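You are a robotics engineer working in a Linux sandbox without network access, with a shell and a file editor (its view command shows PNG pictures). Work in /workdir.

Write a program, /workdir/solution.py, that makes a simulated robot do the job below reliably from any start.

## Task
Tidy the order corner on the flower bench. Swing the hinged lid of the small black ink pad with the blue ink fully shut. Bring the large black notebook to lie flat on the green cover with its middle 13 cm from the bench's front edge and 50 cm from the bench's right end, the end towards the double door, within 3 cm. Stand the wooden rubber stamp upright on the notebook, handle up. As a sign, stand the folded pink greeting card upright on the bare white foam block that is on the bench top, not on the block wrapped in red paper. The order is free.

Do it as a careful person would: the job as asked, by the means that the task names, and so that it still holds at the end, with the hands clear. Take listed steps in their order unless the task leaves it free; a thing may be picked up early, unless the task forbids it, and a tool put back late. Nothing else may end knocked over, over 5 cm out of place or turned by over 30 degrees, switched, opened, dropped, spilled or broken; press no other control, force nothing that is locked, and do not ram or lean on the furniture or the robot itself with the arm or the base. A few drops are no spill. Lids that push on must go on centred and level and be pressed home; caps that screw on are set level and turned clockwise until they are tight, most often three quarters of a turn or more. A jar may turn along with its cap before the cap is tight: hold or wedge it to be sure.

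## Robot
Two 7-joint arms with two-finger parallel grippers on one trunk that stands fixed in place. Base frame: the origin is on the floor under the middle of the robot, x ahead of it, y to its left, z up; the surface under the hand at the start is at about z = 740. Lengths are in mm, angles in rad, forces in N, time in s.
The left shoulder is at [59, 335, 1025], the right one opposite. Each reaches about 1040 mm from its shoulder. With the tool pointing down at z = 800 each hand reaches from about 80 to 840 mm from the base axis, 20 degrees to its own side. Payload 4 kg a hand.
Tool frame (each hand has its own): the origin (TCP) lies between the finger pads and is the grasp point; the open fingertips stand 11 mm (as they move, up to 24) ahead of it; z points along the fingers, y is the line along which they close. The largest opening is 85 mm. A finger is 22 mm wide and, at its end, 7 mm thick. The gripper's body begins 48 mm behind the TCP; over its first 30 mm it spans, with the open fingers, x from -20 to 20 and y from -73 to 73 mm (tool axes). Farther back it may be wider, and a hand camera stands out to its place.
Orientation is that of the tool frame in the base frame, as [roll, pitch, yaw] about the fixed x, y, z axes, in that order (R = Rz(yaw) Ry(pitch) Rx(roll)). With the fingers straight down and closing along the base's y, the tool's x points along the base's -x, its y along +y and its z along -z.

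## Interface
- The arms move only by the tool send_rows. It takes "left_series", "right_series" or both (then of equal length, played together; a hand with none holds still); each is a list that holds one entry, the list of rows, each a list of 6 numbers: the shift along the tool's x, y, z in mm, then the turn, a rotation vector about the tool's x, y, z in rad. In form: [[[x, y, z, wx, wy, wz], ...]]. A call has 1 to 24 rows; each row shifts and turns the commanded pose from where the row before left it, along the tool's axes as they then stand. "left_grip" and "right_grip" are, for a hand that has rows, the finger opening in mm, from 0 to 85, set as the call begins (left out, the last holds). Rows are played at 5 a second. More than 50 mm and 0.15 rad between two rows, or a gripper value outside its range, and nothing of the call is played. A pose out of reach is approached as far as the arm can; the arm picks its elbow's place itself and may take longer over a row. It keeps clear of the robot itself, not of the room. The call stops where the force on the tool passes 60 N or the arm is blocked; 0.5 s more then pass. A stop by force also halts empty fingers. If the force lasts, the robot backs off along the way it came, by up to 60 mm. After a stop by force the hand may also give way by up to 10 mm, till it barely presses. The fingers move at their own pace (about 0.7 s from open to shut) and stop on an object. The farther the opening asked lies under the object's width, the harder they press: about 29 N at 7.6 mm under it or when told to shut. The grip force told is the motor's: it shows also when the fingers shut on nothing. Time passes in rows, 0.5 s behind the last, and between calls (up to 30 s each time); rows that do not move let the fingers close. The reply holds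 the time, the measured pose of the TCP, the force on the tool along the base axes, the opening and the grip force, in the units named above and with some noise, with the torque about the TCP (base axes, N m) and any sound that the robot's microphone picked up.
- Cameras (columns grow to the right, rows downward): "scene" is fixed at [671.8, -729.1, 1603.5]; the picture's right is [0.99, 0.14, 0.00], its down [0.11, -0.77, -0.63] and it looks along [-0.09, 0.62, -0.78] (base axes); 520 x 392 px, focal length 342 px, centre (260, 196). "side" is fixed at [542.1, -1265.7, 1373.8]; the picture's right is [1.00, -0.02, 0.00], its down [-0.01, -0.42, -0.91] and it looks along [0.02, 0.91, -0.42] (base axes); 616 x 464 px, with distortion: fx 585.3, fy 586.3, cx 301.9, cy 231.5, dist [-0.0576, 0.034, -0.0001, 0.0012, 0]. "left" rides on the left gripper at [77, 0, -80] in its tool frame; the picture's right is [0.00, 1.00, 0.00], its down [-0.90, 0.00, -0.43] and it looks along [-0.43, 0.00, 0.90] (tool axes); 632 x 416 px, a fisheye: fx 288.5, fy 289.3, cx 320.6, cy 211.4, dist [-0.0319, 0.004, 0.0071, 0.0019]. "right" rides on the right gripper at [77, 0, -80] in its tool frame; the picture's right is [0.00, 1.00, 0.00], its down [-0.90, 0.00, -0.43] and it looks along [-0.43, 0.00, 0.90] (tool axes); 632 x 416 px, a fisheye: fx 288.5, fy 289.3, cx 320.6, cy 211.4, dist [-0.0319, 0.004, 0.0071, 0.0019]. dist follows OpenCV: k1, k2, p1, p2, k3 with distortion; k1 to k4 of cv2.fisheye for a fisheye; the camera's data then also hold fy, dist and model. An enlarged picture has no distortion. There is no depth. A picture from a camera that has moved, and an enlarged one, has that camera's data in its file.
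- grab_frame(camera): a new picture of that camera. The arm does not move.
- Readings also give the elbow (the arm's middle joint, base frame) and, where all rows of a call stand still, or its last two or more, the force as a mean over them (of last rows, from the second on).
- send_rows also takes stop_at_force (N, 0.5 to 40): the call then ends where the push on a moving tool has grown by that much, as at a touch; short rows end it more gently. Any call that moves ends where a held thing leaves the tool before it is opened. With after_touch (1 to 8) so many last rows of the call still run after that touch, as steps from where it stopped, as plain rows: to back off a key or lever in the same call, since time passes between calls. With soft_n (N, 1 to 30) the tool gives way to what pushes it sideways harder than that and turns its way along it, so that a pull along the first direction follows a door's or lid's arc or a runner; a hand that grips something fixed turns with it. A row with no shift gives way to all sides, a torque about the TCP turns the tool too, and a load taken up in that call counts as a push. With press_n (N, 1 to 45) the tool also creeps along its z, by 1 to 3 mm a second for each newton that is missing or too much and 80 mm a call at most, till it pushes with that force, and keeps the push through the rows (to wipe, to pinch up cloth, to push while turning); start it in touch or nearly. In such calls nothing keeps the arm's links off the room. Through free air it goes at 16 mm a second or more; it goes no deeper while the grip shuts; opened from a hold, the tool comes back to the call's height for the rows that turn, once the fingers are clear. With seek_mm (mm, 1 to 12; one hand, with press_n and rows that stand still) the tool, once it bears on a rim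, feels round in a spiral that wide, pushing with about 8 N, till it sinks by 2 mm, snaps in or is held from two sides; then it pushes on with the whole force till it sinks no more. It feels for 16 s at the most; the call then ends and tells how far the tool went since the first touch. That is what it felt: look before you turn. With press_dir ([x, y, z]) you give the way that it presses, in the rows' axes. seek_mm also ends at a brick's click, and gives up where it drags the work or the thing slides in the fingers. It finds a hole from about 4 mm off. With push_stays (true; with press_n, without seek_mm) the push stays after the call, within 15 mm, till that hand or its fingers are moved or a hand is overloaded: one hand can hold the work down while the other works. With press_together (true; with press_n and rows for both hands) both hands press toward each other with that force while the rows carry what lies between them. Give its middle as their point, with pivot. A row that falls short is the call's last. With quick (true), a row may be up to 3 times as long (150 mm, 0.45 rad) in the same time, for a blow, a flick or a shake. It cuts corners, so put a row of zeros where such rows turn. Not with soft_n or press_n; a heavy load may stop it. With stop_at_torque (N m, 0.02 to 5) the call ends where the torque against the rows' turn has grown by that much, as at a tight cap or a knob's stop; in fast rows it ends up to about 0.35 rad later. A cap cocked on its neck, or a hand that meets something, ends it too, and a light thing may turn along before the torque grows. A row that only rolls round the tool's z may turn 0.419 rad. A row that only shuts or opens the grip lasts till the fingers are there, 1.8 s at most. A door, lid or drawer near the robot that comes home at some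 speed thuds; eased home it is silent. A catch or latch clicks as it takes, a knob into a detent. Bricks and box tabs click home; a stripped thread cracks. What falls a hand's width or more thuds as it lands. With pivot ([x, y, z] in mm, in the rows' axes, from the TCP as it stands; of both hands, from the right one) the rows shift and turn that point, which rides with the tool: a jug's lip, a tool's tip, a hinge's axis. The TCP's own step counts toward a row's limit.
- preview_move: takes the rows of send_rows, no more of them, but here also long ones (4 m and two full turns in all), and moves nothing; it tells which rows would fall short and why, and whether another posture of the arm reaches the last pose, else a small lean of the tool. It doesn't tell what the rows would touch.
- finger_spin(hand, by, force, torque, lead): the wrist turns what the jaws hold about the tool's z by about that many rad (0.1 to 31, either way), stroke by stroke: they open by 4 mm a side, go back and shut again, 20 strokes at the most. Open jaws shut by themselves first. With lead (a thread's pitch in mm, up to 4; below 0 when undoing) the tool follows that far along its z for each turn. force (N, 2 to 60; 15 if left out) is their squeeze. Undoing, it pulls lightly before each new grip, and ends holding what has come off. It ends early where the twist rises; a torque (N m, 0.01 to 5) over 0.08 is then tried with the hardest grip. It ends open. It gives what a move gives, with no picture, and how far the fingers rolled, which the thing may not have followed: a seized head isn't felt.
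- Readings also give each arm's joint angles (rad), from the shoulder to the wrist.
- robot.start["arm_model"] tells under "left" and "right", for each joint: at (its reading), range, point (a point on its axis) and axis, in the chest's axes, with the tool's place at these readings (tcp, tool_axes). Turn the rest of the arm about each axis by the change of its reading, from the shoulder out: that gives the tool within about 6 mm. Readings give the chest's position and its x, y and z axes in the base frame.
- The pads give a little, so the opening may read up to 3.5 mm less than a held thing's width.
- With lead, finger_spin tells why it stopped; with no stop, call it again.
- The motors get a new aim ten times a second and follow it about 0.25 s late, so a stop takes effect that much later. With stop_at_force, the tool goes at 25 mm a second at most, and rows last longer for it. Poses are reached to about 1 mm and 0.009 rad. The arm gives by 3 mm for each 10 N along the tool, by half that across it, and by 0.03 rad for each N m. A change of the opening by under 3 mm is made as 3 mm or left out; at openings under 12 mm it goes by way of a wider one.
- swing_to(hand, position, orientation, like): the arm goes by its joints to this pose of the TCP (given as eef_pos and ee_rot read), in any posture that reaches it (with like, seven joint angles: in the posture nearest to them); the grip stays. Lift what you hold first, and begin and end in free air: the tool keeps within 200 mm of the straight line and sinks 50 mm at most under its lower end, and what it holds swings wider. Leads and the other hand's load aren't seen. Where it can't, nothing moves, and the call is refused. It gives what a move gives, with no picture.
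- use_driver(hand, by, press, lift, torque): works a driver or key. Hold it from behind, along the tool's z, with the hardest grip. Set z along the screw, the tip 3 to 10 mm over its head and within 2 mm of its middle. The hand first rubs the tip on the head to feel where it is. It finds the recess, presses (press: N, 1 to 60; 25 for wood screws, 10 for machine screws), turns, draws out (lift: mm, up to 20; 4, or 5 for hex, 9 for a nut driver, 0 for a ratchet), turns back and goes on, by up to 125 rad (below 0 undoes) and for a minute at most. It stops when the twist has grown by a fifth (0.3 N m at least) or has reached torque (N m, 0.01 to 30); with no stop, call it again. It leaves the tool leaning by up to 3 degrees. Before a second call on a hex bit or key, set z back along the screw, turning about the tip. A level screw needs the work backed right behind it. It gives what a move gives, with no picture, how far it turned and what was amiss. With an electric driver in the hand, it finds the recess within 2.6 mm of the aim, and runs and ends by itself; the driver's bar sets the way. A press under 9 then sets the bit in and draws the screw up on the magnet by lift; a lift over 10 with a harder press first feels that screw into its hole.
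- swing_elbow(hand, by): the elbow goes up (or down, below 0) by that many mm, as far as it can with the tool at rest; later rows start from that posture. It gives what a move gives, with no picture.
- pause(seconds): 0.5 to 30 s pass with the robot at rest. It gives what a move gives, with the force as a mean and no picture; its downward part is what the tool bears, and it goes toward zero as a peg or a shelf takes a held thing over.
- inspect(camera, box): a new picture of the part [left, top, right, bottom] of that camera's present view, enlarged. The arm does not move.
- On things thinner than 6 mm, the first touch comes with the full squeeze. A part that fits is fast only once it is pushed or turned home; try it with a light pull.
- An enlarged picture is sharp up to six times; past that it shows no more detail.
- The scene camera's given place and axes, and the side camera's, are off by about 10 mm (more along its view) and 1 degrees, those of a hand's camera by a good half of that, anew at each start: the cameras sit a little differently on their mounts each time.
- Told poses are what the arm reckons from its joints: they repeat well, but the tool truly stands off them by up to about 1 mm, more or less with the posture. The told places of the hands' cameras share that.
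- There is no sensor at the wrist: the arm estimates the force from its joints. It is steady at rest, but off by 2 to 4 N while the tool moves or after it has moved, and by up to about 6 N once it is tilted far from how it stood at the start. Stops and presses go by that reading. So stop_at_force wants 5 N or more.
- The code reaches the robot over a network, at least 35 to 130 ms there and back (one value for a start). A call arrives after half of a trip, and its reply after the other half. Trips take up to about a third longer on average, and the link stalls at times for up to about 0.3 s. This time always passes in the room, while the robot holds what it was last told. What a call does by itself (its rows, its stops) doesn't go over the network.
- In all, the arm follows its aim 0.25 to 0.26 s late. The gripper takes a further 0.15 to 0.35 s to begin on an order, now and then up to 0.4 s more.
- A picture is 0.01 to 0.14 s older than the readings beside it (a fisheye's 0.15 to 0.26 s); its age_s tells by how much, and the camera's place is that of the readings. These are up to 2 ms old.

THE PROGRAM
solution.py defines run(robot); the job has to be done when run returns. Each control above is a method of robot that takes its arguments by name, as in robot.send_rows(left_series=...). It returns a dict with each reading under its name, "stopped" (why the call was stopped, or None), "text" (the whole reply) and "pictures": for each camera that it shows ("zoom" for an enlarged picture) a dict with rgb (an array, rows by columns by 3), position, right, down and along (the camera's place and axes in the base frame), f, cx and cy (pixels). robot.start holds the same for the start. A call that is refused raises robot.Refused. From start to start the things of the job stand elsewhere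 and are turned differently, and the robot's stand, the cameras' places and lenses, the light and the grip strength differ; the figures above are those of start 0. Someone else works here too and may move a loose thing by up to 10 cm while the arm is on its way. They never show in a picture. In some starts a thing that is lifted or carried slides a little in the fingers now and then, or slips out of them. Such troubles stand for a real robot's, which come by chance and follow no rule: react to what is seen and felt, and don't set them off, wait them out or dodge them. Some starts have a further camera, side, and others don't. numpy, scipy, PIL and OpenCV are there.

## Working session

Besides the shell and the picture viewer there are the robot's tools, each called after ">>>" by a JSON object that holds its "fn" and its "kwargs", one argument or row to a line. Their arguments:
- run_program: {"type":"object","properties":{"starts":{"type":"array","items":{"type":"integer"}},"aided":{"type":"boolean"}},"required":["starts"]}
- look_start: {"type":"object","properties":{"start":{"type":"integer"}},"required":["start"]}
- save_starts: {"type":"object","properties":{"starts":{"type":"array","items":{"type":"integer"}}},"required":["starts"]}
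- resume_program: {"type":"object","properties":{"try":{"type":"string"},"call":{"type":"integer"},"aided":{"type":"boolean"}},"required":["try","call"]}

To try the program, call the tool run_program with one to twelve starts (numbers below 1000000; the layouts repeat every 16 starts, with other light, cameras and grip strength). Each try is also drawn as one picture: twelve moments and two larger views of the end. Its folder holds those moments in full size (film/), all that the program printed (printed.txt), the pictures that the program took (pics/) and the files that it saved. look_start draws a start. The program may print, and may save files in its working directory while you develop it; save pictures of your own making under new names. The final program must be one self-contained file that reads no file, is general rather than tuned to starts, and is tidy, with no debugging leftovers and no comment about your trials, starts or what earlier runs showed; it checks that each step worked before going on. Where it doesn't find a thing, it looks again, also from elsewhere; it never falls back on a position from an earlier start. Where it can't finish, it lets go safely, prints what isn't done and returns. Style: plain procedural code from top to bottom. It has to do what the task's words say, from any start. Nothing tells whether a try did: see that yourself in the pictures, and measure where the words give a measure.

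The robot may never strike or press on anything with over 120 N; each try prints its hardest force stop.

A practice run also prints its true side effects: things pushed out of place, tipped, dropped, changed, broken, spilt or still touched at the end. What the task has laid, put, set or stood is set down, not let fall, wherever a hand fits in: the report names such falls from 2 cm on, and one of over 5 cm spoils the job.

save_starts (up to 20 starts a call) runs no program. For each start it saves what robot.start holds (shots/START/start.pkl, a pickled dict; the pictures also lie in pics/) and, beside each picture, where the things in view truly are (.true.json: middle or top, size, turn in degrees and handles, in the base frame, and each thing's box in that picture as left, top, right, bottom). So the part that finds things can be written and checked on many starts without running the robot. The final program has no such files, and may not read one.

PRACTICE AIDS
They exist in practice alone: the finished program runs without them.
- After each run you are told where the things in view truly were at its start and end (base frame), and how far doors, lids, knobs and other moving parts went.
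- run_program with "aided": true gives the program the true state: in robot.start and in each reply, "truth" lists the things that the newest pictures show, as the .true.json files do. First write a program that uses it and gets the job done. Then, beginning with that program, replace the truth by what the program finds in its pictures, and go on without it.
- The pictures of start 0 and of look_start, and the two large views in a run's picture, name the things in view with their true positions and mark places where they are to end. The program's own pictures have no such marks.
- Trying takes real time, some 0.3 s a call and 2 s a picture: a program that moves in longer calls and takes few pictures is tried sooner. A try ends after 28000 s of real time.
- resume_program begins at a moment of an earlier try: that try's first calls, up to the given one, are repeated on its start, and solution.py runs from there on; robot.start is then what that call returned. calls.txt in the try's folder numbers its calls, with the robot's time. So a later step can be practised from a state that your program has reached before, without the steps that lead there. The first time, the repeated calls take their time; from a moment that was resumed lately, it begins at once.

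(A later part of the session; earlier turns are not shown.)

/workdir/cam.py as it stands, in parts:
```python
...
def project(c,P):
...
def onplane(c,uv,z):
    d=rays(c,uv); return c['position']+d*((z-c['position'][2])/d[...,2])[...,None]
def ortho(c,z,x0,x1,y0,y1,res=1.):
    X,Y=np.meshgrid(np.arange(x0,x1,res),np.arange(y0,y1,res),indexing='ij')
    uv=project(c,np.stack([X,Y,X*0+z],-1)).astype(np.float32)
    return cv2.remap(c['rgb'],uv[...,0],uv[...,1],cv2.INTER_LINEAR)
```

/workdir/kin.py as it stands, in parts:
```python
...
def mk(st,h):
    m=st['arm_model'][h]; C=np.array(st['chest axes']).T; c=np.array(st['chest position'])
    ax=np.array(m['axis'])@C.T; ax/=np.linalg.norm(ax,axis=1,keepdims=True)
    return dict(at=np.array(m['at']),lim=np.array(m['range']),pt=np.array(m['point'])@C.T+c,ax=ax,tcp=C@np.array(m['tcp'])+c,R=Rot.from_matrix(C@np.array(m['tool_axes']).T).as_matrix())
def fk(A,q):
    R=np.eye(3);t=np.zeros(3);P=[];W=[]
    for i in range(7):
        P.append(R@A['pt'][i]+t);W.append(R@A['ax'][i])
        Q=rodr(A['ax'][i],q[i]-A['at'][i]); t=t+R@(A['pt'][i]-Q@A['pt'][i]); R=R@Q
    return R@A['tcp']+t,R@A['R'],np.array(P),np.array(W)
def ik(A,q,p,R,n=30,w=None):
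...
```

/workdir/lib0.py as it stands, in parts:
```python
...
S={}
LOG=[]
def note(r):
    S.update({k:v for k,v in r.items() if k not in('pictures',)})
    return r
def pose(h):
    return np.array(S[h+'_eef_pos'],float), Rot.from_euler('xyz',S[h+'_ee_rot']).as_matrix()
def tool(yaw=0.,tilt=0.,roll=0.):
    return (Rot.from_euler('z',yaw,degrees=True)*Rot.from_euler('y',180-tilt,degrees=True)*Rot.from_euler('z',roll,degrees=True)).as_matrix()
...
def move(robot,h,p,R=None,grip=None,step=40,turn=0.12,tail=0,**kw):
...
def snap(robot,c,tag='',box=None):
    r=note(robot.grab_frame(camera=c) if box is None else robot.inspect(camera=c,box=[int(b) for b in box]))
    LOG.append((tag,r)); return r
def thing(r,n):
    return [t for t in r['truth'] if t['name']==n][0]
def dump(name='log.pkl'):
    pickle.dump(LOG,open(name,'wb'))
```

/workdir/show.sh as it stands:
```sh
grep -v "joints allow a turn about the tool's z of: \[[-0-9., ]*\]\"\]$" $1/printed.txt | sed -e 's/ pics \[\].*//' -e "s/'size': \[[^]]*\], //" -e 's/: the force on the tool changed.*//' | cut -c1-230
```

>>> {"fn": "run_program", "kwargs": {
  "starts": [0],
  "aided": true
}}

```text
start 0: the program ran to its end; ended at 65 s after 41 calls; force stops 0; side effects: none; picture: runs/004_start0/film.png
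truly, at the start (base frame, mm): ink pad lid middle [636.0, -260.0, 788.0], turned to 110.2 degrees (shut 0.0, open 150.0); notebook middle [485.0, 197.0, 746.0], turned -60.0 degrees; green bench cover top [512.0, -74.0, 740.0], turned -90.0 degrees; rubber stamp middle [636.0, -507.0, 779.0], turned -19.0 degrees; greeting card middle [633.0, 514.0, 814.0], turned 17.0 degrees; foam block middle [859.0, 276.0, 763.0], turned -54.0 degrees; ink pad middle [580.0, -260.0, 747.0], turned 0.0 degrees
truly, at the end (base frame, mm): ink pad lid middle [636.0, -260.0, 788.0], turned to 110.2 degrees (shut 0.0, open 150.0); notebook middle [485.0, 197.0, 746.0], turned -60.0 degrees; green bench cover top [512.0, -74.0, 740.0], turned -90.0 degrees; rubber stamp middle [636.0, -507.0, 779.0], turned -19.0 degrees; greeting card middle [633.0, 515.0, 814.0], turned 17.0 degrees; foam block middle [859.0, 276.0, 763.0], turned -54.0 degrees; ink pad middle [580.0, -260.0, 747.0], turned 0.0 degrees; strip of tape middle [396.0, 606.0, 740.0], its own corners [[366.0, 609.0, 740.0], [367.0, 597.0, 740.0], [427.0, 603.0, 740.0], [425.0, 615.0, 740.0]], 100% lying open; strip of tape middle [394.0, 632.0, 740.0], its own corners [[364.0, 637.0, 740.0], [364.0, 625.0, 740.0], [424.0, 626.0, 740.0], [424.0, 638.0, 740.0]], 100% lying open; strip of tape middle [392.0, 658.0, 740.0], its own corners [[362.0, 665.0, 740.0], [362.0, 654.0, 740.0], [422.0, 650.0, 740.0], [422.0, 662.0, 740.0]], 100% lying open; black paper offcut middle [807.0, -197.0, 744.0], its own corners [[733.0, -140.0, 756.0], [750.0, -255.0, 751.0], [875.0, -279.0, 741.0], [869.0, -115.0, 740.0]], 100% lying open; short maroon offcut middle [836.0, -209.0, 742.0], its own corners [[795.0, -181.0, 742.0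], [780.0, -256.0, 748.0], [891.0, -284.0, 741.0], [878.0, -115.0, 740.0]], 100% lying open; gold wrapping sheet middle [787.0, -373.0, 747.0], its own corners [[699.0, -301.0, 750.0], [715.0, -462.0, 740.0], [874.0, -448.0, 740.0], [860.0, -284.0, 740.0]], 100% lying open
truly, parts that move: ink pad lid turns from 0 (shut) to 150 (open) degrees: 110.2 at the start, 110.2 to 110.2 on the way, 110.2 at the end; tool drawer slides from 0 (shut) to 300 (open) mm: 0 at the start, 0 to 0 on the way, 0 at the end; ribbon drawer slides from 0 (shut) to 300 (open) mm: 0 at the start, 0 to 0 on the way, 0 at the end
left 0 0.0 23.6 [1.2, -0.7, 0.8] None
   TRUE {'name': 'greeting card', 'centre': [633.0, 514.0, 814.0], 'size': [105.0, 56.0, 148.0], 'yaw': 17.0, 'tilt': 0, 'foot_top_z': [740.0, 888.0], 'handles': [[641.0, 488.0, 880.0]]}
grip left 16 16.1 0.0 [1.3, -0.8, 0.8] None
t=52.6 left to [662.4 494.8 970. ] at [652.6 492.2 918.2] dR 0.130 F [1.0, -1.4, 0.0] gap 16.1 0.1 stop None pics [] q [-0.304, 1.272, -0.63, 0.143, 0.592, 2.061, 3.054] elb [440.8, 456.0, 1152.0]
   TEXT ['left hand out of reach, approached as far as the arm can: row 1 (row 1: joint 6, 7 at its end (1 is at the shoulder); short by 12.0 mm and 0.035 rad)', "left joints allow a turn about the tool's z of: [0.0, -6.109]"]
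   TRUE {'name': 'greeting card', 'centre': [633.0, 514.0, 814.0], 'size': [105.0, 56.0, 148.0], 'yaw': 17.0, 'tilt': 0, 'foot_top_z': [740.0, 888.0], 'handles': [[641.0, 488.0, 880.0]]}
===== 30 890 0
t=54.5 left to [619.4 481.6 970. ] at [619.1 482.1 970.1] dR 0.006 F [1.3, -0.8, -0.2] gap 16.1 0.1 stop None pics [] q [-0.548, 0.782, -0.627, 1.065, 0.428, 1.412, 2.847] elb [307.0, 489.2, 1326.1]
   TEXT ["left joints allow a turn about the tool's z of: [0.349, -6.283]"]
t=58.6 left to [619.4 481.6 890. ] at [618.7 481.4 912.1] dR 0.004 F [0.9, -0.4, 2.4] gap 16.1 0.0 stop stopped in row 17 (left hand): the force on the tool changed by as much as was asked; the commanded pose now lies on the row's line, as far along as the tool got pics [] q [-0.55, 0.827, -0.606, 1.173, 0.459, 1.271, 2.81] elb [318.8, 496.0, 1311.9]
   TEXT ["left joints allow a turn about the tool's z of: [0.349, -6.283]", "stopped in row 17 (left hand): the force on the tool changed by as much as was asked; the commanded pose now lies on the row's line, as far along as the tool got"]
grip left 0 0.0 23.6 [1.3, -0.6, 1.9] None
   TRUE {'name': 'greeting card', 'centre': [634.0, 510.0, 816.0], 'size': [105.0, 56.0, 148.0], 'yaw': 17.0, 'tilt': 3, 'foot_top_z': [740.0, 891.0], 'handles': [[644.0, 480.0, 880.0]]}
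grip left 16 16.1 0.1 [1.3, -0.6, 1.2] None
t=64.5 left to [619.4 481.6 970. ] at [620.1 481.9 969.6] dR 0.005 F [-0.1, -0.7, 1.0] gap 16.1 0.1 stop None pics [] q [-0.546, 0.785, -0.625, 1.061, 0.428, 1.414, 2.848] elb [309.1, 489.1, 1325.2]
   TEXT ["left joints allow a turn about the tool's z of: [0.349, -6.283]"]
   TRUE {'name': 'greeting card', 'centre': [633.0, 515.0, 814.0], 'size': [105.0, 56.0, 148.0], 'yaw': 17.0, 'tilt': 0, 'foot_top_z': [740.0, 888.0], 'handles': [[641.0, 488.0, 880.0]]}
```

```bash
cd /workdir; d=$(ls -d runs/* | tail -1); sh show.sh $d; ls $d/pics/*.png | tr '\n' ' '
```

```text
t=2.0 right to [ 480 -100  900] at [480.1 -99.8 899.3] dR 0.004 F [-1.1, -0.1, 1.2] gap 85.2 0.1 stop None
===== 52 880 0
t=4.6 left to [640.4 488.  960. ] at [640.1 488.6 959.5] dR 0.007 F [-0.7, -0.8, 1.4] gap 16.4 0.1 stop None
t=9.2 left to [640.4 488.  880. ] at [640.8 487.9 879.9] dR 0.004 F [0.1, 0.6, 2.4] gap 16.4 0.2 stop None
grip left 0 1.2 21.4 [-0.2, 0.4, 1.6] None
   TRUE {'name': 'greeting card', 'centre': [633.0, 514.0, 814.0], 'yaw': 17.0, 'tilt': 0, 'foot_top_z': [740.0, 888.0], 'handles': [[641.0, 488.0, 880.0]]}
grip left 16 16.1 0.1 [-0.2, 0.5, 1.6] None
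t=15.3 left to [640.4 488.  960. ] at [640.7 487.4 961.5] dR 0.006 F [1.1, -0.2, -0.2] gap 16.1 0.1 stop None
   TRUE {'name': 'greeting card', 'centre': [633.0, 514.0, 814.0], 'yaw': 17.0, 'tilt': 0, 'foot_top_z': [740.0, 888.0], 'handles': [[641.0, 488.0, 880.0]]}
===== 85 880 0
t=16.3 left to [672.  497.7 960. ] at [671.  498.3 959.6] dR 0.007 F [-0.7, -1.3, 1.1] gap 16.1 0.0 stop None
t=20.9 left to [672.  497.7 880. ] at [672.5 499.2 879. ] dR 0.005 F [0.2, -0.5, 1.9] gap 16.1 0.0 stop None
grip left 0 1.2 22.1 [0.1, -0.6, 2.0] None
   TRUE {'name': 'greeting card', 'centre': [632.0, 515.0, 814.0], 'yaw': 17.0, 'tilt': 0, 'foot_top_z': [740.0, 889.0], 'handles': [[640.0, 489.0, 880.0]]}
grip left 16 16.1 0.0 [0.1, -0.4, 1.9] None
t=27.2 left to [672.  497.7 960. ] at [672.2 496.9 960.1] dR 0.011 F [0.1, -1.5, 0.8] gap 16.1 0.0 stop None
   TRUE {'name': 'greeting card', 'centre': [633.0, 515.0, 814.0], 'yaw': 17.0, 'tilt': 0, 'foot_top_z': [740.0, 888.0], 'handles': [[641.0, 489.0, 880.0]]}
===== 88 890 35
t=29.3 left to [674.8 499.6 970. ] at [675.2 500.2 970.6] dR 0.003 F [1.1, 0.1, 0.4] gap 16.1 0.1 stop None
t=34.3 left to [674.8 499.6 890. ] at [674.3 499.  889.9] dR 0.006 F [0.1, -0.5, 1.5] gap 16.1 0.1 stop None
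grip left 0 1.2 21.6 [0.4, -0.9, 1.8] None
   TRUE {'name': 'greeting card', 'centre': [633.0, 515.0, 814.0], 'yaw': 17.0, 'tilt': 0, 'foot_top_z': [740.0, 888.0], 'handles': [[641.0, 488.0, 880.0]]}
grip left 16 16.1 0.0 [0.1, -0.6, 1.9] None
t=40.4 left to [674.8 499.6 970. ] at [675.  500.  970.1] dR 0.003 F [-0.1, -0.8, -0.5] gap 16.1 0.1 stop None
   TRUE {'name': 'greeting card', 'centre': [633.0, 514.0, 814.0], 'yaw': 17.0, 'tilt': 0, 'foot_top_z': [740.0, 888.0], 'handles': [[641.0, 488.0, 880.0]]}
===== 75 890 -25
t=43.2 left to [662.4 494.8 970. ] at [664.1 495.5 969.3] dR 0.232 F [1.0, -1.9, 0.8] gap 16.1 0.0 stop None
t=47.5 left to [662.4 494.8 890. ] at [652.5 492.2 917.3] dR 0.128 F [1.1, -0.8, 0.8] gap 16.1 0.1 stop None
grip left 0 0.0 23.6 [1.2, -0.7, 0.8] None
   TRUE {'name': 'greeting card', 'centre': [633.0, 514.0, 814.0], 'yaw': 17.0, 'tilt': 0, 'foot_top_z': [740.0, 888.0], 'handles': [[641.0, 488.0, 880.0]]}
grip left 16 16.1 0.0 [1.3, -0.8, 0.8] None
t=52.6 left to [662.4 494.8 970. ] at [652.6 492.2 918.2] dR 0.130 F [1.0, -1.4, 0.0] gap 16.1 0.1 stop None
   TRUE {'name': 'greeting card', 'centre': [633.0, 514.0, 814.0], 'yaw': 17.0, 'tilt': 0, 'foot_top_z': [740.0, 888.0], 'handles': [[641.0, 488.0, 880.0]]}
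===== 30 890 0
t=54.5 left to [619.4 481.6 970. ] at [619.1 482.1 970.1] dR 0.006 F [1.3, -0.8, -0.2] gap 16.1 0.1 stop None
t=58.6 left to [619.4 481.6 890. ] at [618.7 481.4 912.1] dR 0.004 F [0.9, -0.4, 2.4] gap 16.1 0.0 stop stopped in row 17 (left hand)
   TEXT ["left joints allow a turn about the tool's z of: [0.349, -6.283]", "stopped in row 17 (left hand)
grip left 0 0.0 23.6 [1.3, -0.6, 1.9] None
   TRUE {'name': 'greeting card', 'centre': [634.0, 510.0, 816.0], 'yaw': 17.0, 'tilt': 3, 'foot_top_z': [740.0, 891.0], 'handles': [[644.0, 480.0, 880.0]]}
grip left 16 16.1 0.1 [1.3, -0.6, 1.2] None
t=64.5 left to [619.4 481.6 970. ] at [620.1 481.9 969.6] dR 0.005 F [-0.1, -0.7, 1.0] gap 16.1 0.1 stop None
   TRUE {'name': 'greeting card', 'centre': [633.0, 515.0, 814.0], 'yaw': 17.0, 'tilt': 0, 'foot_top_z': [740.0, 888.0], 'handles': [[641.0, 488.0, 880.0]]}
runs/004_start0/pics/000_left.png runs/004_start0/pics/000_right.png runs/004_start0/pics/000_scene.png runs/004_start0/pics/000_side.png runs/004_start0/pics/006_left.png runs/004_start0/pics/007_zoom.png runs/004_start0/pics/011_left.png runs/004_start0/pics/016_left.png runs/004_start0/pics/017_zoom.png runs/004_start0/pics/021_left.png runs/004_start0/pics/026_left.png runs/004_start0/pics/027_zoom.png runs/004_start0/pics/031_left.png runs/004_start0/pics/036_left.png runs/004_start0/pics/037_zoom.png runs/004_start0/pics/041_left.png runs/004_start0/pics/046_left.png runs/004_start0/pics/047_zoom.png runs/004_start0/pics/051_left.png 
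```

```bash
cd /workdir; cat > ex4.py <<'E'
def tr(robot,names,c='scene',tag=''):
    r=snap(robot,c,tag)
    for t in r['truth']:
        if t['name'] in names: print('   TRUE',{k:v for k,v in t.items() if k in('name','centre','yaw','tilt','now','foot_top_z','size','handles')})
    return r
def swing(robot,h,p,R):
    A=mk(robot.start,h); q0=np.array(S[h+'_joint angles']); q=q0.copy(); p0,R0,_,_=fk(A,q)
    w=Rot.from_matrix(R0.T@R).as_rotvec()
    for s in np.linspace(0,1,10): q,e=ik(A,q,p0+s*(np.array(p)-p0),R0@Rot.from_rotvec(s*w).as_matrix())
    t=S['t']
    r=note(robot.swing_to(hand=h,position=[float(v) for v in p],orientation=[float(v) for v in Rot.from_matrix(R).as_euler('xyz')],like=[float(v) for v in q]))
    print('swing %.1fs'%(r['t']-t),h,p,r[h+'_eef_pos'],'\n   like',q.round(3),'\n   got ',r[h+'_joint angles'],[l for l in r['text'].split('\n') if not l.startswith(('left_','right_','t:','chest'))])
def run(robot):
    note(robot.start); LOG.append(('start',robot.start))
    for h,sg,y in(('right',-1,-300),('left',1,170)):
        for x,dy,z,yaw,tilt in [(540,0,980,0,0),(560,0,940,50,0),(520,0,960,110,0),(470,40,940,170,0),(500,-60,1000,0,-20)]:
            swing(robot,h,[x,y+dy*sg,z],tool(sg*yaw,0)@Rot.from_euler('y',-tilt,degrees=True).as_matrix())
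            note(robot.pause(seconds=0.5))
            r=snap(robot,h,'cal_'+h)
        swing(robot,h,[450,sg*380 if h=='right' else 200,1050],tool())
    D=tool()
    for f,gap,step,d in [(8,0,10,[-40,-100,0]),(14,0,10,[-30,-80,0]),(5,0,5,[60,0,0]),(10,30,10,[-60,0,0])]:
        t=thing(tr(robot,['notebook']),'notebook'); c=np.array(t['centre'])
        move(robot,'left',[c[0],c[1],790],D,grip=gap)
        move(robot,'left',[c[0],c[1],765],D,step=3,stop_at_force=6)
        p,_=pose('left')
        move(robot,'left',p+[0,0,-0.01],D,tail=3,press_n=f)
        p,_=pose('left')
        move(robot,'left',p+d,D,step=step,press_n=f,tail=1)
        p,_=pose('left')
        move(robot,'left',p+[0,0,120],D)
        tr(robot,['notebook'],'left','nb')
    dump()
E
cat lib0.py kin.py ex4.py > solution.py
```

```text
(no output)
```

>>> {"fn": "run_program", "kwargs": {
  "starts": [7,28],
  "aided": true
}}

```text
start 7: the program ran to its end; ended at 89 s after 60 calls; force stops 0; side effects: none; picture: runs/005_start7/film.png
truly, at the start (base frame, mm): ink pad lid middle [586.0, -260.0, 788.0], turned to 110.2 degrees (shut 0.0, open 150.0); notebook middle [536.0, 139.0, 746.0], turned -60.0 degrees; green bench cover top [462.0, -74.0, 740.0], turned -90.0 degrees; rubber stamp middle [516.0, -481.0, 779.0], turned 51.0 degrees; greeting card middle [501.0, 558.0, 814.0], turned -60.0 degrees; foam block middle [809.0, 276.0, 763.0], turned -54.0 degrees; ink pad middle [530.0, -260.0, 747.0], turned 0.0 degrees; gold wrapping sheet middle [737.0, -373.0, 747.0], its own corners [[649.0, -301.0, 750.0], [665.0, -462.0, 740.0], [824.0, -448.0, 740.0], [810.0, -284.0, 740.0]], 100% lying open; black paper offcut middle [757.0, -197.0, 744.0], its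 own corners [[683.0, -140.0, 756.0], [700.0, -255.0, 751.0], [825.0, -279.0, 741.0], [819.0, -115.0, 740.0]], 100% lying open; tool drawer middle [525.0, -198.0, 617.0], slid to 0.0 (shut 0.0, open 300.0); bright blossom spray middle [885.0, 169.0, 766.0], turned -90.0 degrees; short maroon offcut middle [786.0, -209.0, 742.0], its own corners [[745.0, -181.0, 742.0], [730.0, -256.0, 748.0], [841.0, -284.0, 741.0], [828.0, -115.0, 740.0]], 100% lying open
truly, at the end (base frame, mm): ink pad lid middle [586.0, -260.0, 788.0], turned to 110.2 degrees (shut 0.0, open 150.0); notebook middle [450.0, -35.0, 746.0], turned -63.0 degrees; green bench cover top [462.0, -74.0, 740.0], turned -90.0 degrees; rubber stamp middle [516.0, -481.0, 779.0], turned 51.0 degrees; greeting card middle [501.0, 558.0, 814.0], turned -60.0 degrees; foam block middle [809.0, 276.0, 763.0], turned -54.0 degrees; ink pad middle [530.0, -260.0, 747.0], turned 0.0 degrees; tool drawer middle [525.0, -198.0, 617.0], slid to 0.0 (shut 0.0, open 300.0); black paper offcut middle [757.0, -197.0, 744.0], its own corners [[683.0, -140.0, 756.0], [700.0, -255.0, 751.0], [825.0, -279.0, 741.0], [819.0, -115.0, 740.0]], 100% lying open; gold wrapping sheet middle [737.0, -373.0, 747.0], its own corners [[649.0, -301.0, 750.0], [665.0, -462.0, 740.0], [824.0, -448.0, 740.0], [810.0, -284.0, 740.0]], 100% lying open; short maroon offcut middle [786.0, -209.0, 742.0], its own corners [[745.0, -181.0, 742.0], [730.0, -256.0, 748.0], [841.0, -284.0, 741.0], [828.0, -115.0, 740.0]], 100% lying open
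truly, parts that move: ink pad lid turns from 0 (shut) to 150 (open) degrees: 110.2 at the start, 110.2 to 110.2 on the way, 110.2 at the end; tool drawer slides from 0 (shut) to 300 (open) mm: 0 at the start, 0 to 0 on the way, 0 at the end; ribbon drawer slides from 0 (shut) to 300 (open) mm: 0 at the start, 0 to 0 on the way, 0 at the end
126] elb [396.0, 198.0, 1242.0]
   TEXT ["left joints allow a turn about the tool's z of: [1.047, -6.109]"]
t=80.8 left to [534.2 -35.2 897. ] at [534.8 -34.9 896. ] dR 0.010 F [0.8, -1.6, 0.6] gap 0.0 24.8 stop None pics [] q [0.379, 0.888, -0.625, 1.114, 0.501, 1.274, 2.183] elb [364.0, 215.9, 1293.2]
   TEXT ["left joints allow a turn about the tool's z of: [1.047, -5.934]"]
   TRUE {'name': 'notebook', 'centre': [503.0, -34.0, 746.0], 'size': [155.0, 210.0, 13.0], 'yaw': -64.0, 'tilt': 0, 'foot_top_z': [740.0, 753.0]}
   TRUE {'name': 'notebook', 'centre': [503.0, -34.0, 746.0], 'size': [155.0, 210.0, 13.0], 'yaw': -64.0, 'tilt': 0, 'foot_top_z': [740.0, 753.0]}
t=82.1 left to [503. -34. 790.] at [502.6 -34.8 789.1] dR 0.003 F [-0.8, 0.3, 0.0] gap 30.1 0.0 stop None pics [] q [0.394, 0.972, -0.578, 1.328, 0.56, 1.005, 2.072] elb [382.0, 202.9, 1264.9]
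   TEXT ["left joints allow a turn about the tool's z of: [1.222, -6.109]"]
t=84.1 left to [503. -34. 765.] at [502.5 -33.4 776.6] dR 0.003 F [-0.3, -0.5, 1.7] gap 30.1 0.3 stop stopped in row 7 (left hand): the force on the tool changed by as much as was asked; the commanded pose now lies on the row's line, as far along as the tool got pics [] q [0.394, 0.99, -0.569, 1.339, 0.569, 0.979, 2.065] elb [385.0, 201.0, 1259.0]
   TEXT ["left joints allow a turn about the tool's z of: [1.222, -6.109]", "stopped in row 7 (left hand): the force on the tool changed by as much as was asked; the commanded pose now lies on the row's line, as far along as the tool got"]
t=85.5 left to [502.5 -33.4 776.6] at [502.4 -33.6 776.5] dR 0.001 F [-2.6, 1.8, 9.9] gap 30.4 0.8 stop None pics [] q [0.398, 0.988, -0.567, 1.34, 0.572, 0.976, 2.061] elb [385.0, 201.0, 1259.0]
   TEXT ["left joints allow a turn about the tool's z of: [1.222, -6.109]"]
t=87.4 left to [442.4 -33.6 776.5] at [448.  -35.1 776.6] dR 0.010 F [6.1, -0.6, 6.8] gap 30.1 0.6 stop None pics [] q [0.44, 0.913, -0.559, 1.522, 0.586, 0.871, 1.937] elb [362.1, 194.9, 1284.9]
   TEXT ["left joints allow a turn about the tool's z of: [1.396, -6.283]"]
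t=88.6 left to [448.  -35.1 896.6] at [443.6 -33.7 890.1] dR 0.005 F [-1.5, -1.4, -0.2] gap 30.1 0.0 stop None pics [] q [0.398, 0.761, -0.653, 1.417, 0.482, 1.131, 2.018] elb [327.1, 224.9, 1331.9]
   TEXT ["left joints allow a turn about the tool's z of: [1.396, -6.109]"]
   TRUE {'name': 'notebook', 'centre': [450.0, -35.0, 746.0], 'size': [155.0, 210.0, 13.0], 'yaw': -63.0, 'tilt': 0, 'foot_top_z': [740.0, 753.0]}

start 28: the program ran to its end; ended at 93 s after 60 calls; force stops 0; side effects: ink pad was pushed out of place; picture: runs/005_start28/film.png
truly, at the start (base frame, mm): ink pad lid middle [636.0, -260.0, 788.0], turned to 110.2 degrees (shut 0.0, open 150.0); notebook middle [586.0, -58.0, 746.0], turned -60.0 degrees; green bench cover top [512.0, -74.0, 740.0], turned -90.0 degrees; rubber stamp middle [632.0, -484.0, 779.0], turned 113.0 degrees; greeting card middle [446.0, 219.0, 814.0], turned -134.0 degrees; foam block middle [859.0, 276.0, 763.0], turned -54.0 degrees; ink pad middle [580.0, -260.0, 747.0], turned 0.0 degrees
truly, at the end (base frame, mm): ink pad lid middle [655.0, -310.0, 788.0], turned to 110.7 degrees (shut 0.0, open 150.0); notebook middle [470.0, -236.0, 746.0], turned -58.0 degrees; green bench cover top [512.0, -74.0, 740.0], turned -90.0 degrees; rubber stamp middle [632.0, -484.0, 779.0], turned 113.0 degrees; greeting card middle [446.0, 219.0, 814.0], turned -134.0 degrees; foam block middle [859.0, 276.0, 763.0], turned -54.0 degrees; ink pad middle [607.0, -339.0, 747.0], turned 32.0 degrees; tool drawer middle [575.0, -198.0, 617.0], slid to 0.0 (shut 0.0, open 300.0); black paper offcut middle [807.0, -197.0, 744.0], its own corners [[733.0, -140.0, 756.0], [750.0, -255.0, 751.0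], [875.0, -279.0, 741.0], [869.0, -115.0, 740.0]], 100% lying open; gold wrapping sheet middle [787.0, -373.0, 747.0], its own corners [[699.0, -301.0, 750.0], [715.0, -462.0, 740.0], [874.0, -448.0, 740.0], [860.0, -284.0, 740.0]], 100% lying open; short maroon offcut middle [836.0, -209.0, 742.0], its own corners [[795.0, -181.0, 742.0], [780.0, -256.0, 748.0], [891.0, -284.0, 741.0], [878.0, -115.0, 740.0]], 100% lying open
truly, parts that move: ink pad lid turns from 0 (shut) to 150 (open) degrees: 110.2 at the start, 110.2 to 110.7 on the way, 110.7 at the end; tool drawer slides from 0 (shut) to 300 (open) mm: 0 at the start, 0 to 0 on the way, 0 at the end; ribbon drawer slides from 0 (shut) to 300 (open) mm: 0 at the start, 0 to 0 on the way, 0 at the end
0.010 F [1.3, -0.9, -1.7] gap 0.0 35.5 stop None pics [] q [0.857, 1.443, -0.384, 0.066, 0.379, 1.63, 2.251] elb [336.9, 18.0, 1081.0]
   TEXT ['left hand out of reach, approached as far as the arm can: row 1 (row 1: joint 4 at its end (1 is at the shoulder); short by 19.0 mm and 0.0 rad)', "left joints allow a turn about the tool's z of: [0.698, -5.236]"]
   TRUE {'name': 'notebook', 'centre': [524.0, -235.0, 746.0], 'size': [155.0, 210.0, 13.0], 'yaw': -58.0, 'tilt': 0, 'foot_top_z': [740.0, 753.0]}
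   TRUE {'name': 'notebook', 'centre': [524.0, -235.0, 746.0], 'size': [155.0, 210.0, 13.0], 'yaw': -58.0, 'tilt': 0, 'foot_top_z': [740.0, 753.0]}
t=85.3 left to [ 524. -235.  790.] at [ 523.9 -234.7  789.4] dR 0.005 F [0.9, -0.6, -1.5] gap 29.9 0.0 stop None pics [] q [0.874, 1.452, -0.387, 0.063, 0.391, 1.632, 2.246] elb [332.2, 13.0, 1077.1]
   TEXT ["left joints allow a turn about the tool's z of: [0.698, -5.236]"]
t=87.5 left to [ 524. -235.  765.] at [ 524.4 -234.9  775.9] dR 0.003 F [0.5, 0.8, 0.7] gap 29.9 0.0 stop stopped in row 8 (left hand): the force on the tool changed by as much as was asked; the commanded pose now lies on the row's line, as far along as the tool got pics [] q [0.869, 1.464, -0.4, 0.079, 0.396, 1.607, 2.243] elb [334.0, 14.8, 1072.2]
   TEXT ["left joints allow a turn about the tool's z of: [0.698, -5.236]", "stopped in row 8 (left hand): the force on the tool changed by as much as was asked; the commanded pose now lies on the row's line, as far along as the tool got"]
t=88.9 left to [ 524.4 -234.9  775.9] at [ 524.3 -235.3  775.8] dR 0.003 F [-0.1, 1.6, 9.2] gap 29.9 0.8 stop None pics [] q [0.86, 1.443, -0.4, 0.131, 0.396, 1.574, 2.231] elb [336.0, 18.0, 1081.1]
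   TEXT ["left joints allow a turn about the tool's z of: [0.873, -5.236]"]
t=90.9 left to [ 464.3 -235.3  775.8] at [ 470.2 -235.8  775.8] dR 0.012 F [7.8, -1.8, 10.0] gap 30.3 0.8 stop None pics [] q [0.84, 1.243, -0.403, 0.634, 0.4, 1.304, 2.056] elb [329.8, 38.0, 1163.0]
   TEXT ["left joints allow a turn about the tool's z of: [1.047, -5.411]"]
t=92.9 left to [ 470.2 -235.8  895.8] at [ 466.5 -235.1  885.3] dR 0.017 F [0.3, -1.5, 0.3] gap 29.9 0.1 stop None pics [] q [0.874, 1.187, -0.414, 0.391, 0.374, 1.607, 2.117] elb [314.1, 34.8, 1184.8]
   TEXT ["left joints allow a turn about the tool's z of: [0.873, -5.236]"]
   TRUE {'name': 'notebook', 'centre': [470.0, -236.0, 746.0], 'size': [155.0, 210.0, 13.0], 'yaw': -58.0, 'tilt': 0, 'foot_top_z': [740.0, 753.0]}
```

```bash
cd /workdir; ls runs; for d in $(ls -d runs/* | tail -2); do sh show.sh $d | grep -v TEXT | tail -n +19 | cut -c1-170; done
```

```text
002_start0
003_start0
004_start0
005_start28
005_start7
swing 1.4s left [540, 170, 980] [539.9, 170.1, 979.8] 
   like [ 0.055  0.561 -0.447  1.368  0.244  1.266  2.626] 
   got  [0.049, 0.564, -0.456, 1.367, 0.248, 1.269, 2.623] []
swing 3.1s left [560, 170, 940] [560.2, 169.8, 939.9] 
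   like [ 0.174  0.61  -0.228  1.374  0.141  1.174  1.851] 
   got  [0.168, 0.613, -0.241, 1.372, 0.148, 1.175, 1.847] []
swing 3.6s left [520, 170, 960] [520.0, 170.0, 959.8] 
   like [ 0.336  0.492  0.006  1.491 -0.003  1.159  0.892] 
   got  [0.326, 0.492, -0.009, 1.492, 0.007, 1.157, 0.885] []
swing 3.4s left [470, 210, 940] [470.2, 209.8, 940.0] 
   like [ 0.454  0.389  0.238  1.741 -0.105  1.024 -0.004] 
   got  [0.443, 0.389, 0.223, 1.738, -0.098, 1.025, -0.01] []
swing 8.2s left [500, 110, 1000] [500.2, 110.4, 1000.0] 
   like [ 0.166  0.774 -0.502  0.995  0.153  1.738  2.552] 
   got  [0.166, 0.78, -0.506, 0.988, 0.159, 1.745, 2.552] []
swing 2.3s left [450, 200, 1050] [449.9, 200.4, 1049.7] 
   like [-0.085  0.3   -0.546  1.537  0.158  1.349  2.666] 
   got  [-0.096, 0.302, -0.557, 1.538, 0.157, 1.349, 2.667] []
   TRUE {'name': 'notebook', 'centre': [586.0, -58.0, 746.0], 'yaw': -60.0, 'tilt': 0, 'foot_top_z': [740.0, 753.0]}
t=58.4 left to [586. -58. 790.] at [587.1 -56.4 790.7] dR 0.004 F [0.9, -1.2, -1.0] gap 0.0 35.9 stop None
t=60.4 left to [586. -58. 765.] at [587.  -58.1 776.4] dR 0.005 F [0.5, -0.6, 2.6] gap 0.0 35.6 stop stopped in row 7 (left hand)
t=61.7 left to [587.  -58.1 776.4] at [587.  -57.9 776.4] dR 0.004 F [-2.7, 2.0, 8.4] gap 0.0 34.3 stop None
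t=64.7 left to [ 547.  -157.9  776.4] at [ 550.9 -156.   776.4] dR 0.010 F [2.5, 3.5, 8.2] gap 0.0 33.9 stop None
t=66.8 left to [ 550.9 -156.   896.4] at [ 548.3 -158.5  887.4] dR 0.005 F [-0.7, -1.3, 0.2] gap 0.0 34.9 stop None
   TRUE {'name': 'notebook', 'centre': [550.0, -155.0, 746.0], 'yaw': -59.0, 'tilt': 0, 'foot_top_z': [740.0, 753.0]}
   TRUE {'name': 'notebook', 'centre': [550.0, -155.0, 746.0], 'yaw': -59.0, 'tilt': 0, 'foot_top_z': [740.0, 753.0]}
t=68.9 left to [ 550. -155.  790.] at [ 549.6 -155.6  791.3] dR 0.005 F [1.2, -1.1, -1.4] gap 0.0 35.4 stop None
t=70.9 left to [ 550. -155.  765.] at [ 549.5 -154.3  776.6] dR 0.005 F [-0.2, -0.5, 1.9] gap 0.0 33.2 stop stopped in row 7 (left hand)
t=72.3 left to [ 549.5 -154.3  776.6] at [ 549.4 -154.4  776.5] dR 0.006 F [-3.2, 4.0, 14.6] gap 0.0 33.9 stop None
t=74.9 left to [ 519.4 -234.4  776.5] at [ 525.1 -231.   776.4] dR 0.010 F [2.3, 6.3, 13.7] gap 0.0 33.8 stop None
t=76.7 left to [ 525.1 -231.   896.4] at [ 519.8 -232.6  834.4] dR 0.002 F [1.6, -0.2, -0.4] gap 0.0 36.5 stop None
   TRUE {'name': 'notebook', 'centre': [526.0, -232.0, 746.0], 'yaw': -59.0, 'tilt': 0, 'foot_top_z': [740.0, 753.0]}
   TRUE {'name': 'notebook', 'centre': [526.0, -232.0, 746.0], 'yaw': -59.0, 'tilt': 0, 'foot_top_z': [740.0, 753.0]}
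t=77.9 left to [ 526. -232.  790.] at [ 525.6 -232.8  791.4] dR 0.002 F [0.9, -1.3, 1.2] gap 0.0 35.4 stop None
t=80.0 left to [ 526. -232.  765.] at [ 526.1 -232.2  776.3] dR 0.002 F [0.4, -1.1, 0.8] gap 0.0 35.2 stop stopped in row 8 (left hand)
t=81.4 left to [ 526.1 -232.2  776.3] at [ 525.6 -232.   776.3] dR 0.007 F [-1.3, 0.2, 5.6] gap 0.0 33.5 stop None
t=82.5 left to [ 585.6 -232.   776.3] at [ 534.4 -230.   776.3] dR 0.008 F [3.3, 1.2, 4.4] gap 0.0 33.8 stop None
t=83.8 left to [ 534.4 -230.   896.3] at [ 532.5 -229.7  794.5] dR 0.010 F [1.3, -0.9, -1.7] gap 0.0 35.5 stop None
   TRUE {'name': 'notebook', 'centre': [524.0, -235.0, 746.0], 'yaw': -58.0, 'tilt': 0, 'foot_top_z': [740.0, 753.0]}
   TRUE {'name': 'notebook', 'centre': [524.0, -235.0, 746.0], 'yaw': -58.0, 'tilt': 0, 'foot_top_z': [740.0, 753.0]}
t=85.3 left to [ 524. -235.  790.] at [ 523.9 -234.7  789.4] dR 0.005 F [0.9, -0.6, -1.5] gap 29.9 0.0 stop None
t=87.5 left to [ 524. -235.  765.] at [ 524.4 -234.9  775.9] dR 0.003 F [0.5, 0.8, 0.7] gap 29.9 0.0 stop stopped in row 8 (left hand)
t=88.9 left to [ 524.4 -234.9  775.9] at [ 524.3 -235.3  775.8] dR 0.003 F [-0.1, 1.6, 9.2] gap 29.9 0.8 stop None
t=90.9 left to [ 464.3 -235.3  775.8] at [ 470.2 -235.8  775.8] dR 0.012 F [7.8, -1.8, 10.0] gap 30.3 0.8 stop None
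t=92.9 left to [ 470.2 -235.8  895.8] at [ 466.5 -235.1  885.3] dR 0.017 F [0.3, -1.5, 0.3] gap 29.9 0.1 stop None
   TRUE {'name': 'notebook', 'centre': [470.0, -236.0, 746.0], 'yaw': -58.0, 'tilt': 0, 'foot_top_z': [740.0, 753.0]}
swing 1.2s left [540, 170, 980] [540.2, 170.1, 979.6] 
   like [-0.061  0.608 -0.666  1.363  0.375  1.297  2.523] 
   got  [-0.061, 0.611, -0.667, 1.361, 0.377, 1.299, 2.524] []
swing 3.1s left [560, 170, 940] [559.9, 169.9, 939.2] 
   like [ 0.062  0.639 -0.43   1.368  0.271  1.193  1.752] 
   got  [0.063, 0.641, -0.433, 1.368, 0.274, 1.192, 1.749] []
swing 3.6s left [520, 170, 960] [520.7, 170.1, 959.9] 
   like [ 0.209  0.504 -0.192  1.485  0.1    1.163  0.804] 
   got  [0.208, 0.504, -0.195, 1.485, 0.105, 1.161, 0.798] []
swing 3.3s left [470, 210, 940] [470.5, 209.9, 940.4] 
   like [ 0.315  0.387  0.047  1.735 -0.021  1.02  -0.086] 
   got  [0.311, 0.387, 0.042, 1.735, -0.019, 1.019, -0.089] []
swing 8.2s left [500, 110, 1000] [499.4, 109.6, 999.9] 
   like [ 0.1    0.811 -0.681  0.99   0.262  1.753  2.474] 
   got  [0.098, 0.813, -0.695, 0.993, 0.274, 1.754, 2.466] []
swing 2.2s left [450, 200, 1050] [449.3, 200.2, 1050.0] 
   like [-0.24   0.346 -0.781  1.532  0.246  1.366  2.579] 
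   got  [-0.239, 0.349, -0.785, 1.529, 0.25, 1.372, 2.576] []
   TRUE {'name': 'notebook', 'centre': [536.0, 139.0, 746.0], 'yaw': -60.0, 'tilt': 0, 'foot_top_z': [740.0, 753.0]}
t=55.8 left to [536. 139. 790.] at [537.8 137.8 789.8] dR 0.002 F [-0.7, -0.1, 2.0] gap 0.0 24.5 stop None
t=57.8 left to [536. 139. 765.] at [536.5 139.1 777. ] dR 0.002 F [1.6, -1.1, 2.8] gap 0.0 24.4 stop stopped in row 7 (left hand)
t=59.1 left to [536.5 139.1 777. ] at [537.  138.9 777. ] dR 0.002 F [-0.9, 0.6, 9.6] gap 0.0 23.9 stop None
t=62.1 left to [497.   38.9 777. ] at [499.2  40.1 777.1] dR 0.005 F [1.3, 4.2, 8.3] gap 0.0 24.0 stop None
t=63.3 left to [499.2  40.1 897.1] at [497.9  38.7 892.9] dR 0.008 F [-1.8, -0.8, 0.1] gap 0.0 25.2 stop None
   TRUE {'name': 'notebook', 'centre': [500.0, 42.0, 746.0], 'yaw': -63.0, 'tilt': 0, 'foot_top_z': [740.0, 753.0]}
   TRUE {'name': 'notebook', 'centre': [500.0, 42.0, 746.0], 'yaw': -63.0, 'tilt': 0, 'foot_top_z': [740.0, 753.0]}
t=64.6 left to [500.  42. 790.] at [499.7  42.7 789.2] dR 0.005 F [0.0, -1.2, 0.5] gap 0.0 24.8 stop None
t=66.6 left to [500.  42. 765.] at [499.7  42.2 776.8] dR 0.004 F [-1.5, -0.6, 1.9] gap 0.0 25.0 stop stopped in row 7 (left hand)
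t=68.0 left to [499.7  42.2 776.8] at [499.7  42.1 776.8] dR 0.003 F [-3.8, 2.9, 15.7] gap 0.0 23.8 stop None
t=70.5 left to [469.7 -37.9 776.8] at [474.9 -35.2 776.9] dR 0.006 F [2.3, 6.9, 17.8] gap 0.0 24.1 stop None
t=71.8 left to [474.9 -35.2 896.9] at [470.5 -37.  889.5] dR 0.006 F [0.0, -0.5, 1.0] gap 0.0 24.9 stop None
   TRUE {'name': 'notebook', 'centre': [475.0, -35.0, 746.0], 'yaw': -63.0, 'tilt': 0, 'foot_top_z': [740.0, 753.0]}
   TRUE {'name': 'notebook', 'centre': [475.0, -35.0, 746.0], 'yaw': -63.0, 'tilt': 0, 'foot_top_z': [740.0, 753.0]}
t=73.1 left to [475. -35. 790.] at [473.8 -35.6 788.5] dR 0.005 F [-0.3, -0.1, 0.3] gap 0.0 24.6 stop None
t=75.0 left to [475. -35. 765.] at [474.5 -34.9 777. ] dR 0.003 F [0.1, 0.0, 2.6] gap 0.0 25.0 stop stopped in row 7 (left hand)
t=76.4 left to [474.5 -34.9 777. ] at [474.6 -35.  776.9] dR 0.003 F [-0.1, 0.3, 5.1] gap 0.0 24.1 stop None
t=79.5 left to [534.6 -35.  776.9] at [534.2 -35.2 777. ] dR 0.006 F [-3.8, -0.2, 7.5] gap 0.0 23.4 stop None
t=80.8 left to [534.2 -35.2 897. ] at [534.8 -34.9 896. ] dR 0.010 F [0.8, -1.6, 0.6] gap 0.0 24.8 stop None
   TRUE {'name': 'notebook', 'centre': [503.0, -34.0, 746.0], 'yaw': -64.0, 'tilt': 0, 'foot_top_z': [740.0, 753.0]}
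   TRUE {'name': 'notebook', 'centre': [503.0, -34.0, 746.0], 'yaw': -64.0, 'tilt': 0, 'foot_top_z': [740.0, 753.0]}
t=82.1 left to [503. -34. 790.] at [502.6 -34.8 789.1] dR 0.003 F [-0.8, 0.3, 0.0] gap 30.1 0.0 stop None
t=84.1 left to [503. -34. 765.] at [502.5 -33.4 776.6] dR 0.003 F [-0.3, -0.5, 1.7] gap 30.1 0.3 stop stopped in row 7 (left hand)
t=85.5 left to [502.5 -33.4 776.6] at [502.4 -33.6 776.5] dR 0.001 F [-2.6, 1.8, 9.9] gap 30.4 0.8 stop None
t=87.4 left to [442.4 -33.6 776.5] at [448.  -35.1 776.6] dR 0.010 F [6.1, -0.6, 6.8] gap 30.1 0.6 stop None
t=88.6 left to [448.  -35.1 896.6] at [443.6 -33.7 890.1] dR 0.005 F [-1.5, -1.4, -0.2] gap 30.1 0.0 stop None
   TRUE {'name': 'notebook', 'centre': [450.0, -35.0, 746.0], 'yaw': -63.0, 'tilt': 0, 'foot_top_z': [740.0, 753.0]}
```

```bash
cd /workdir; cat > cal.py <<'E'
from cam import *
import pickle,time,sys
from scipy.spatial.transform import Rotation as Rot
from scipy.optimize import least_squares
def corrected(c,m):
    B=np.array([c['right'],c['down'],c['along']]).T
    B2=B@Rot.from_rotvec(m[3:6]/300).as_matrix()
    return dict(c,position=c['position']+B@m[:3],right=B2[:,0],down=B2[:,1],along=B2[:,2])
def finger_mask(c):
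    m=np.zeros(c['rgb'].shape[:2],np.uint8); m[240:,40:250]=1; m[240:,390:600]=1; m[365:]=1
    yy,xx=np.mgrid[:m.shape[0],:m.shape[1]]; m[np.hypot(xx-c['cx'],yy-c['cy'])>300]=1
    return m
def calibrate(views,verbose=True):
    m=np.zeros(7); P=32
    mid=np.mean([c['position'] for c in views],0)
    x0,y0=300,mid[1]-330
    for reach in (22,5):
        maps=[]
        for c in views:
            k=corrected(c,m); rgb=ortho(k,740+m[6],x0,760,y0,y0+660).astype(np.float32)
            ok=ortho(dict(k,rgb=(1-finger_mask(c))*255),740+m[6],x0,760,y0,y0+660)>250
            b=cv2.GaussianBlur(rgb,(0,0),6)
            green=(b[...,1]>b[...,0]*1.12)&(b[...,1]>b[...,2]*1.12)
            g=np.log(rgb[...,0]+rgb[...,1]+30); g=cv2.GaussianBlur(g,(0,0),1.)-cv2.GaussianBlur(g,(0,0),12)
            maps.append((k,g,cv2.blur((ok&green).astype(np.float32),(2*P+1,2*P+1))>0.97))
        pairs=[]
        for i,(ki,gi,oi) in enumerate(maps):
            for j,(kj,gj,oj) in enumerate(maps[:i]):
                for a in range(P+reach,gi.shape[0]-P-reach,40):
                    for b in range(P+reach,gi.shape[1]-P-reach,40):
                        if not(oi[a,b] and oj[a,b]): continue
                        s=cv2.matchTemplate(gj[a-P-reach:a+P+reach+1,b-P-reach:b+P+reach+1],gi[a-P:a+P+1,b-P:b+P+1],cv2.TM_CCOEFF_NORMED)
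                        u,v=np.unravel_index(s.argmax(),s.shape)
                        if s[u,v]<0.6 or min(u,v)==0 or max(u,v)==2*reach: continue
                        du=(s[u+1,v]-s[u-1,v])/(4*s[u,v]-2*s[u+1,v]-2*s[u-1,v]); dv=(s[u,v+1]-s[u,v-1])/(4*s[u,v]-2*s[u,v+1]-2*s[u,v-1])
                        p=np.array([x0+a,y0+b,740+m[6]])
                        pairs.append((i,j,*project(ki,p),*project(kj,p+[u+du-reach,v+dv-reach,0])))
        pairs=np.array(pairs); I,J=pairs[:,0].astype(int),pairs[:,1].astype(int)
        def res(m):
            A=np.zeros((len(pairs),3));B=A.copy()
            for i,c in enumerate(views):
                k=corrected(c,m); A[I==i]=onplane(k,pairs[I==i,2:4],740+m[6]); B[J==i]=onplane(k,pairs[J==i,4:6],740+m[6])
            return np.r_[(A-B)[:,:2].ravel(),m/np.array([8,8,8,5,5,5,10])]
        r0=res(m)[:-7].reshape(-1,2)
        for f in (3,1): m=least_squares(res,m,loss='cauchy',f_scale=f).x
        r=np.linalg.norm(res(m)[:-7].reshape(-1,2),axis=1)
        if verbose: print(' n',len(pairs),'before %.1f'%np.median(np.linalg.norm(r0,axis=1)),'med %.2f'%np.median(r),'inl %.2f'%(r<1.5).mean(),m.round(2))
    return m
if __name__=='__main__':
  for d in ['runs/005_start7','runs/005_start28']:
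    L=pickle.load(open(d+'/log.pkl','rb'))
    for h in('left','right'):
        V=[r['pictures'][h] for t,r in L if t=='cal_'+h]; t0=time.time()
        print(d,h); m=calibrate(V); print(time.time()-t0)
        calibrate([V[0],V[2],V[4]])
        if h=='right':
            for c in V:
                out=[]
                for k in (c,corrected(c,m)):
                    o=ortho(k,752,440,700,-360,-160,0.5).astype(int); bl=(o[...,2]>o[...,0]+40)&(o[...,2]>o[...,1]+30)
                    (a,b),wh,ang=cv2.minAreaRect(np.argwhere(bl).astype(np.float32)); out.append((round(440+a/2,1),round(-360+b/2,1),np.round(np.array(wh)/2,1),round(ang,1)))
                print('   ',out)
E
python3 cal.py
```

```text
runs/005_start7 left
 n 147 before 7.9 med 0.15 inl 0.99 [-5.55 -1.58  7.53  0.34  0.94  1.19  1.62]
 n 125 before 0.1 med 0.11 inl 1.00 [-5.52 -1.64  7.53  0.22  0.97  1.11  1.89]
1.6432521343231201
 n 46 before 4.8 med 0.10 inl 0.98 [-5.55 -1.1   7.1   0.25  1.01  0.67  3.55]
 n 32 before 0.1 med 0.08 inl 1.00 [-5.5  -1.2   7.17  0.19  0.98  0.7   3.49]
runs/005_start7 right
 n 96 before 12.6 med 0.17 inl 0.94 [-6.85  1.6  12.39 -3.11  2.67 -0.17  2.58]
 n 119 before 0.2 med 0.15 inl 1.00 [-6.94  1.43 12.5  -3.2   2.75 -0.17  2.3 ]
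1.4639778137207031
 n 32 before 5.7 med 0.11 inl 0.88 [-6.5   1.49 12.43 -2.9   2.5  -0.45  1.88]
 n 36 before 0.1 med 0.06 inl 1.00 [-6.77  1.1  12.65 -3.04  2.72 -0.5   1.11]
    [(522.0, -253.8, array([104.5,  65. ]), 90.0), (530.0, -259.5, array([ 63., 101.]), 0.0)]
    [(528.3, -250.5, array([105. ,  65.5]), 90.0), (530.0, -260.5, array([101.,  63.]), 90.0)]
    [(536.5, -253.8, array([104.5,  65. ]), 90.0), (529.2, -260.5, array([101. ,  62.5]), 90.0)]
    [(539.7, -260.0, array([ 65.5, 106. ]), 0.0), (529.4, -259.6, array([101.1,  62.8]), 89.7)]
    [(526.0, -257.0, array([105.,  65.]), 90.0), (530.0, -260.0, array([ 63., 101.]), 0.0)]
runs/005_start28 left
 n 230 before 3.9 med 0.14 inl 1.00 [-1.53 -1.76  3.75 -1.   -0.65 -1.57 -0.06]
 n 218 before 0.2 med 0.15 inl 1.00 [-1.57 -1.69  3.72 -0.94 -0.62 -1.52 -0.02]
1.597076416015625
 n 83 before 4.2 med 0.07 inl 1.00 [-1.5  -1.29  3.9  -0.58 -0.71 -1.33 -0.  ]
 n 65 before 0.1 med 0.06 inl 1.00 [-1.64 -1.3   3.92 -0.54 -0.6  -1.17 -0.28]
runs/005_start28 right
 n 172 before 8.5 med 0.28 inl 0.99 [-2.19  1.98 14.35 -0.86  1.65 -1.78  1.96]
 n 184 before 0.3 med 0.26 inl 1.00 [-2.3   1.83 14.37 -1.03  1.7  -1.66  2.02]
1.9728529453277588
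 n 58 before 8.9 med 0.07 inl 1.00 [-2.15  1.68 14.28 -1.24  1.51 -1.3   2.89]
 n 56 before 0.1 med 0.05 inl 1.00 [-2.16  1.41 14.52 -1.26  1.56 -1.57  1.85]
    [(576.6, -257.9, array([105.6,  65.6]), 89.5), (581.0, -260.2, array([101.5,  63. ]), 90.0)]
    [(579.7, -254.2, array([106.3,  65.9]), 89.1), (581.0, -260.8, array([ 63. , 101.5]), 0.0)]
    [(586.4, -254.7, array([106.4,  66.2]), 89.1), (580.5, -261.0, array([ 63., 102.]), 0.0)]
    [(592.0, -257.0, array([107.,  66.]), 90.0), (580.8, -259.8, array([ 62.5, 101.5]), 0.0)]
    [(581.5, -261.5, array([106.,  66.]), 90.0), (580.8, -260.5, array([102. ,  63.5]), 90.0)]
```

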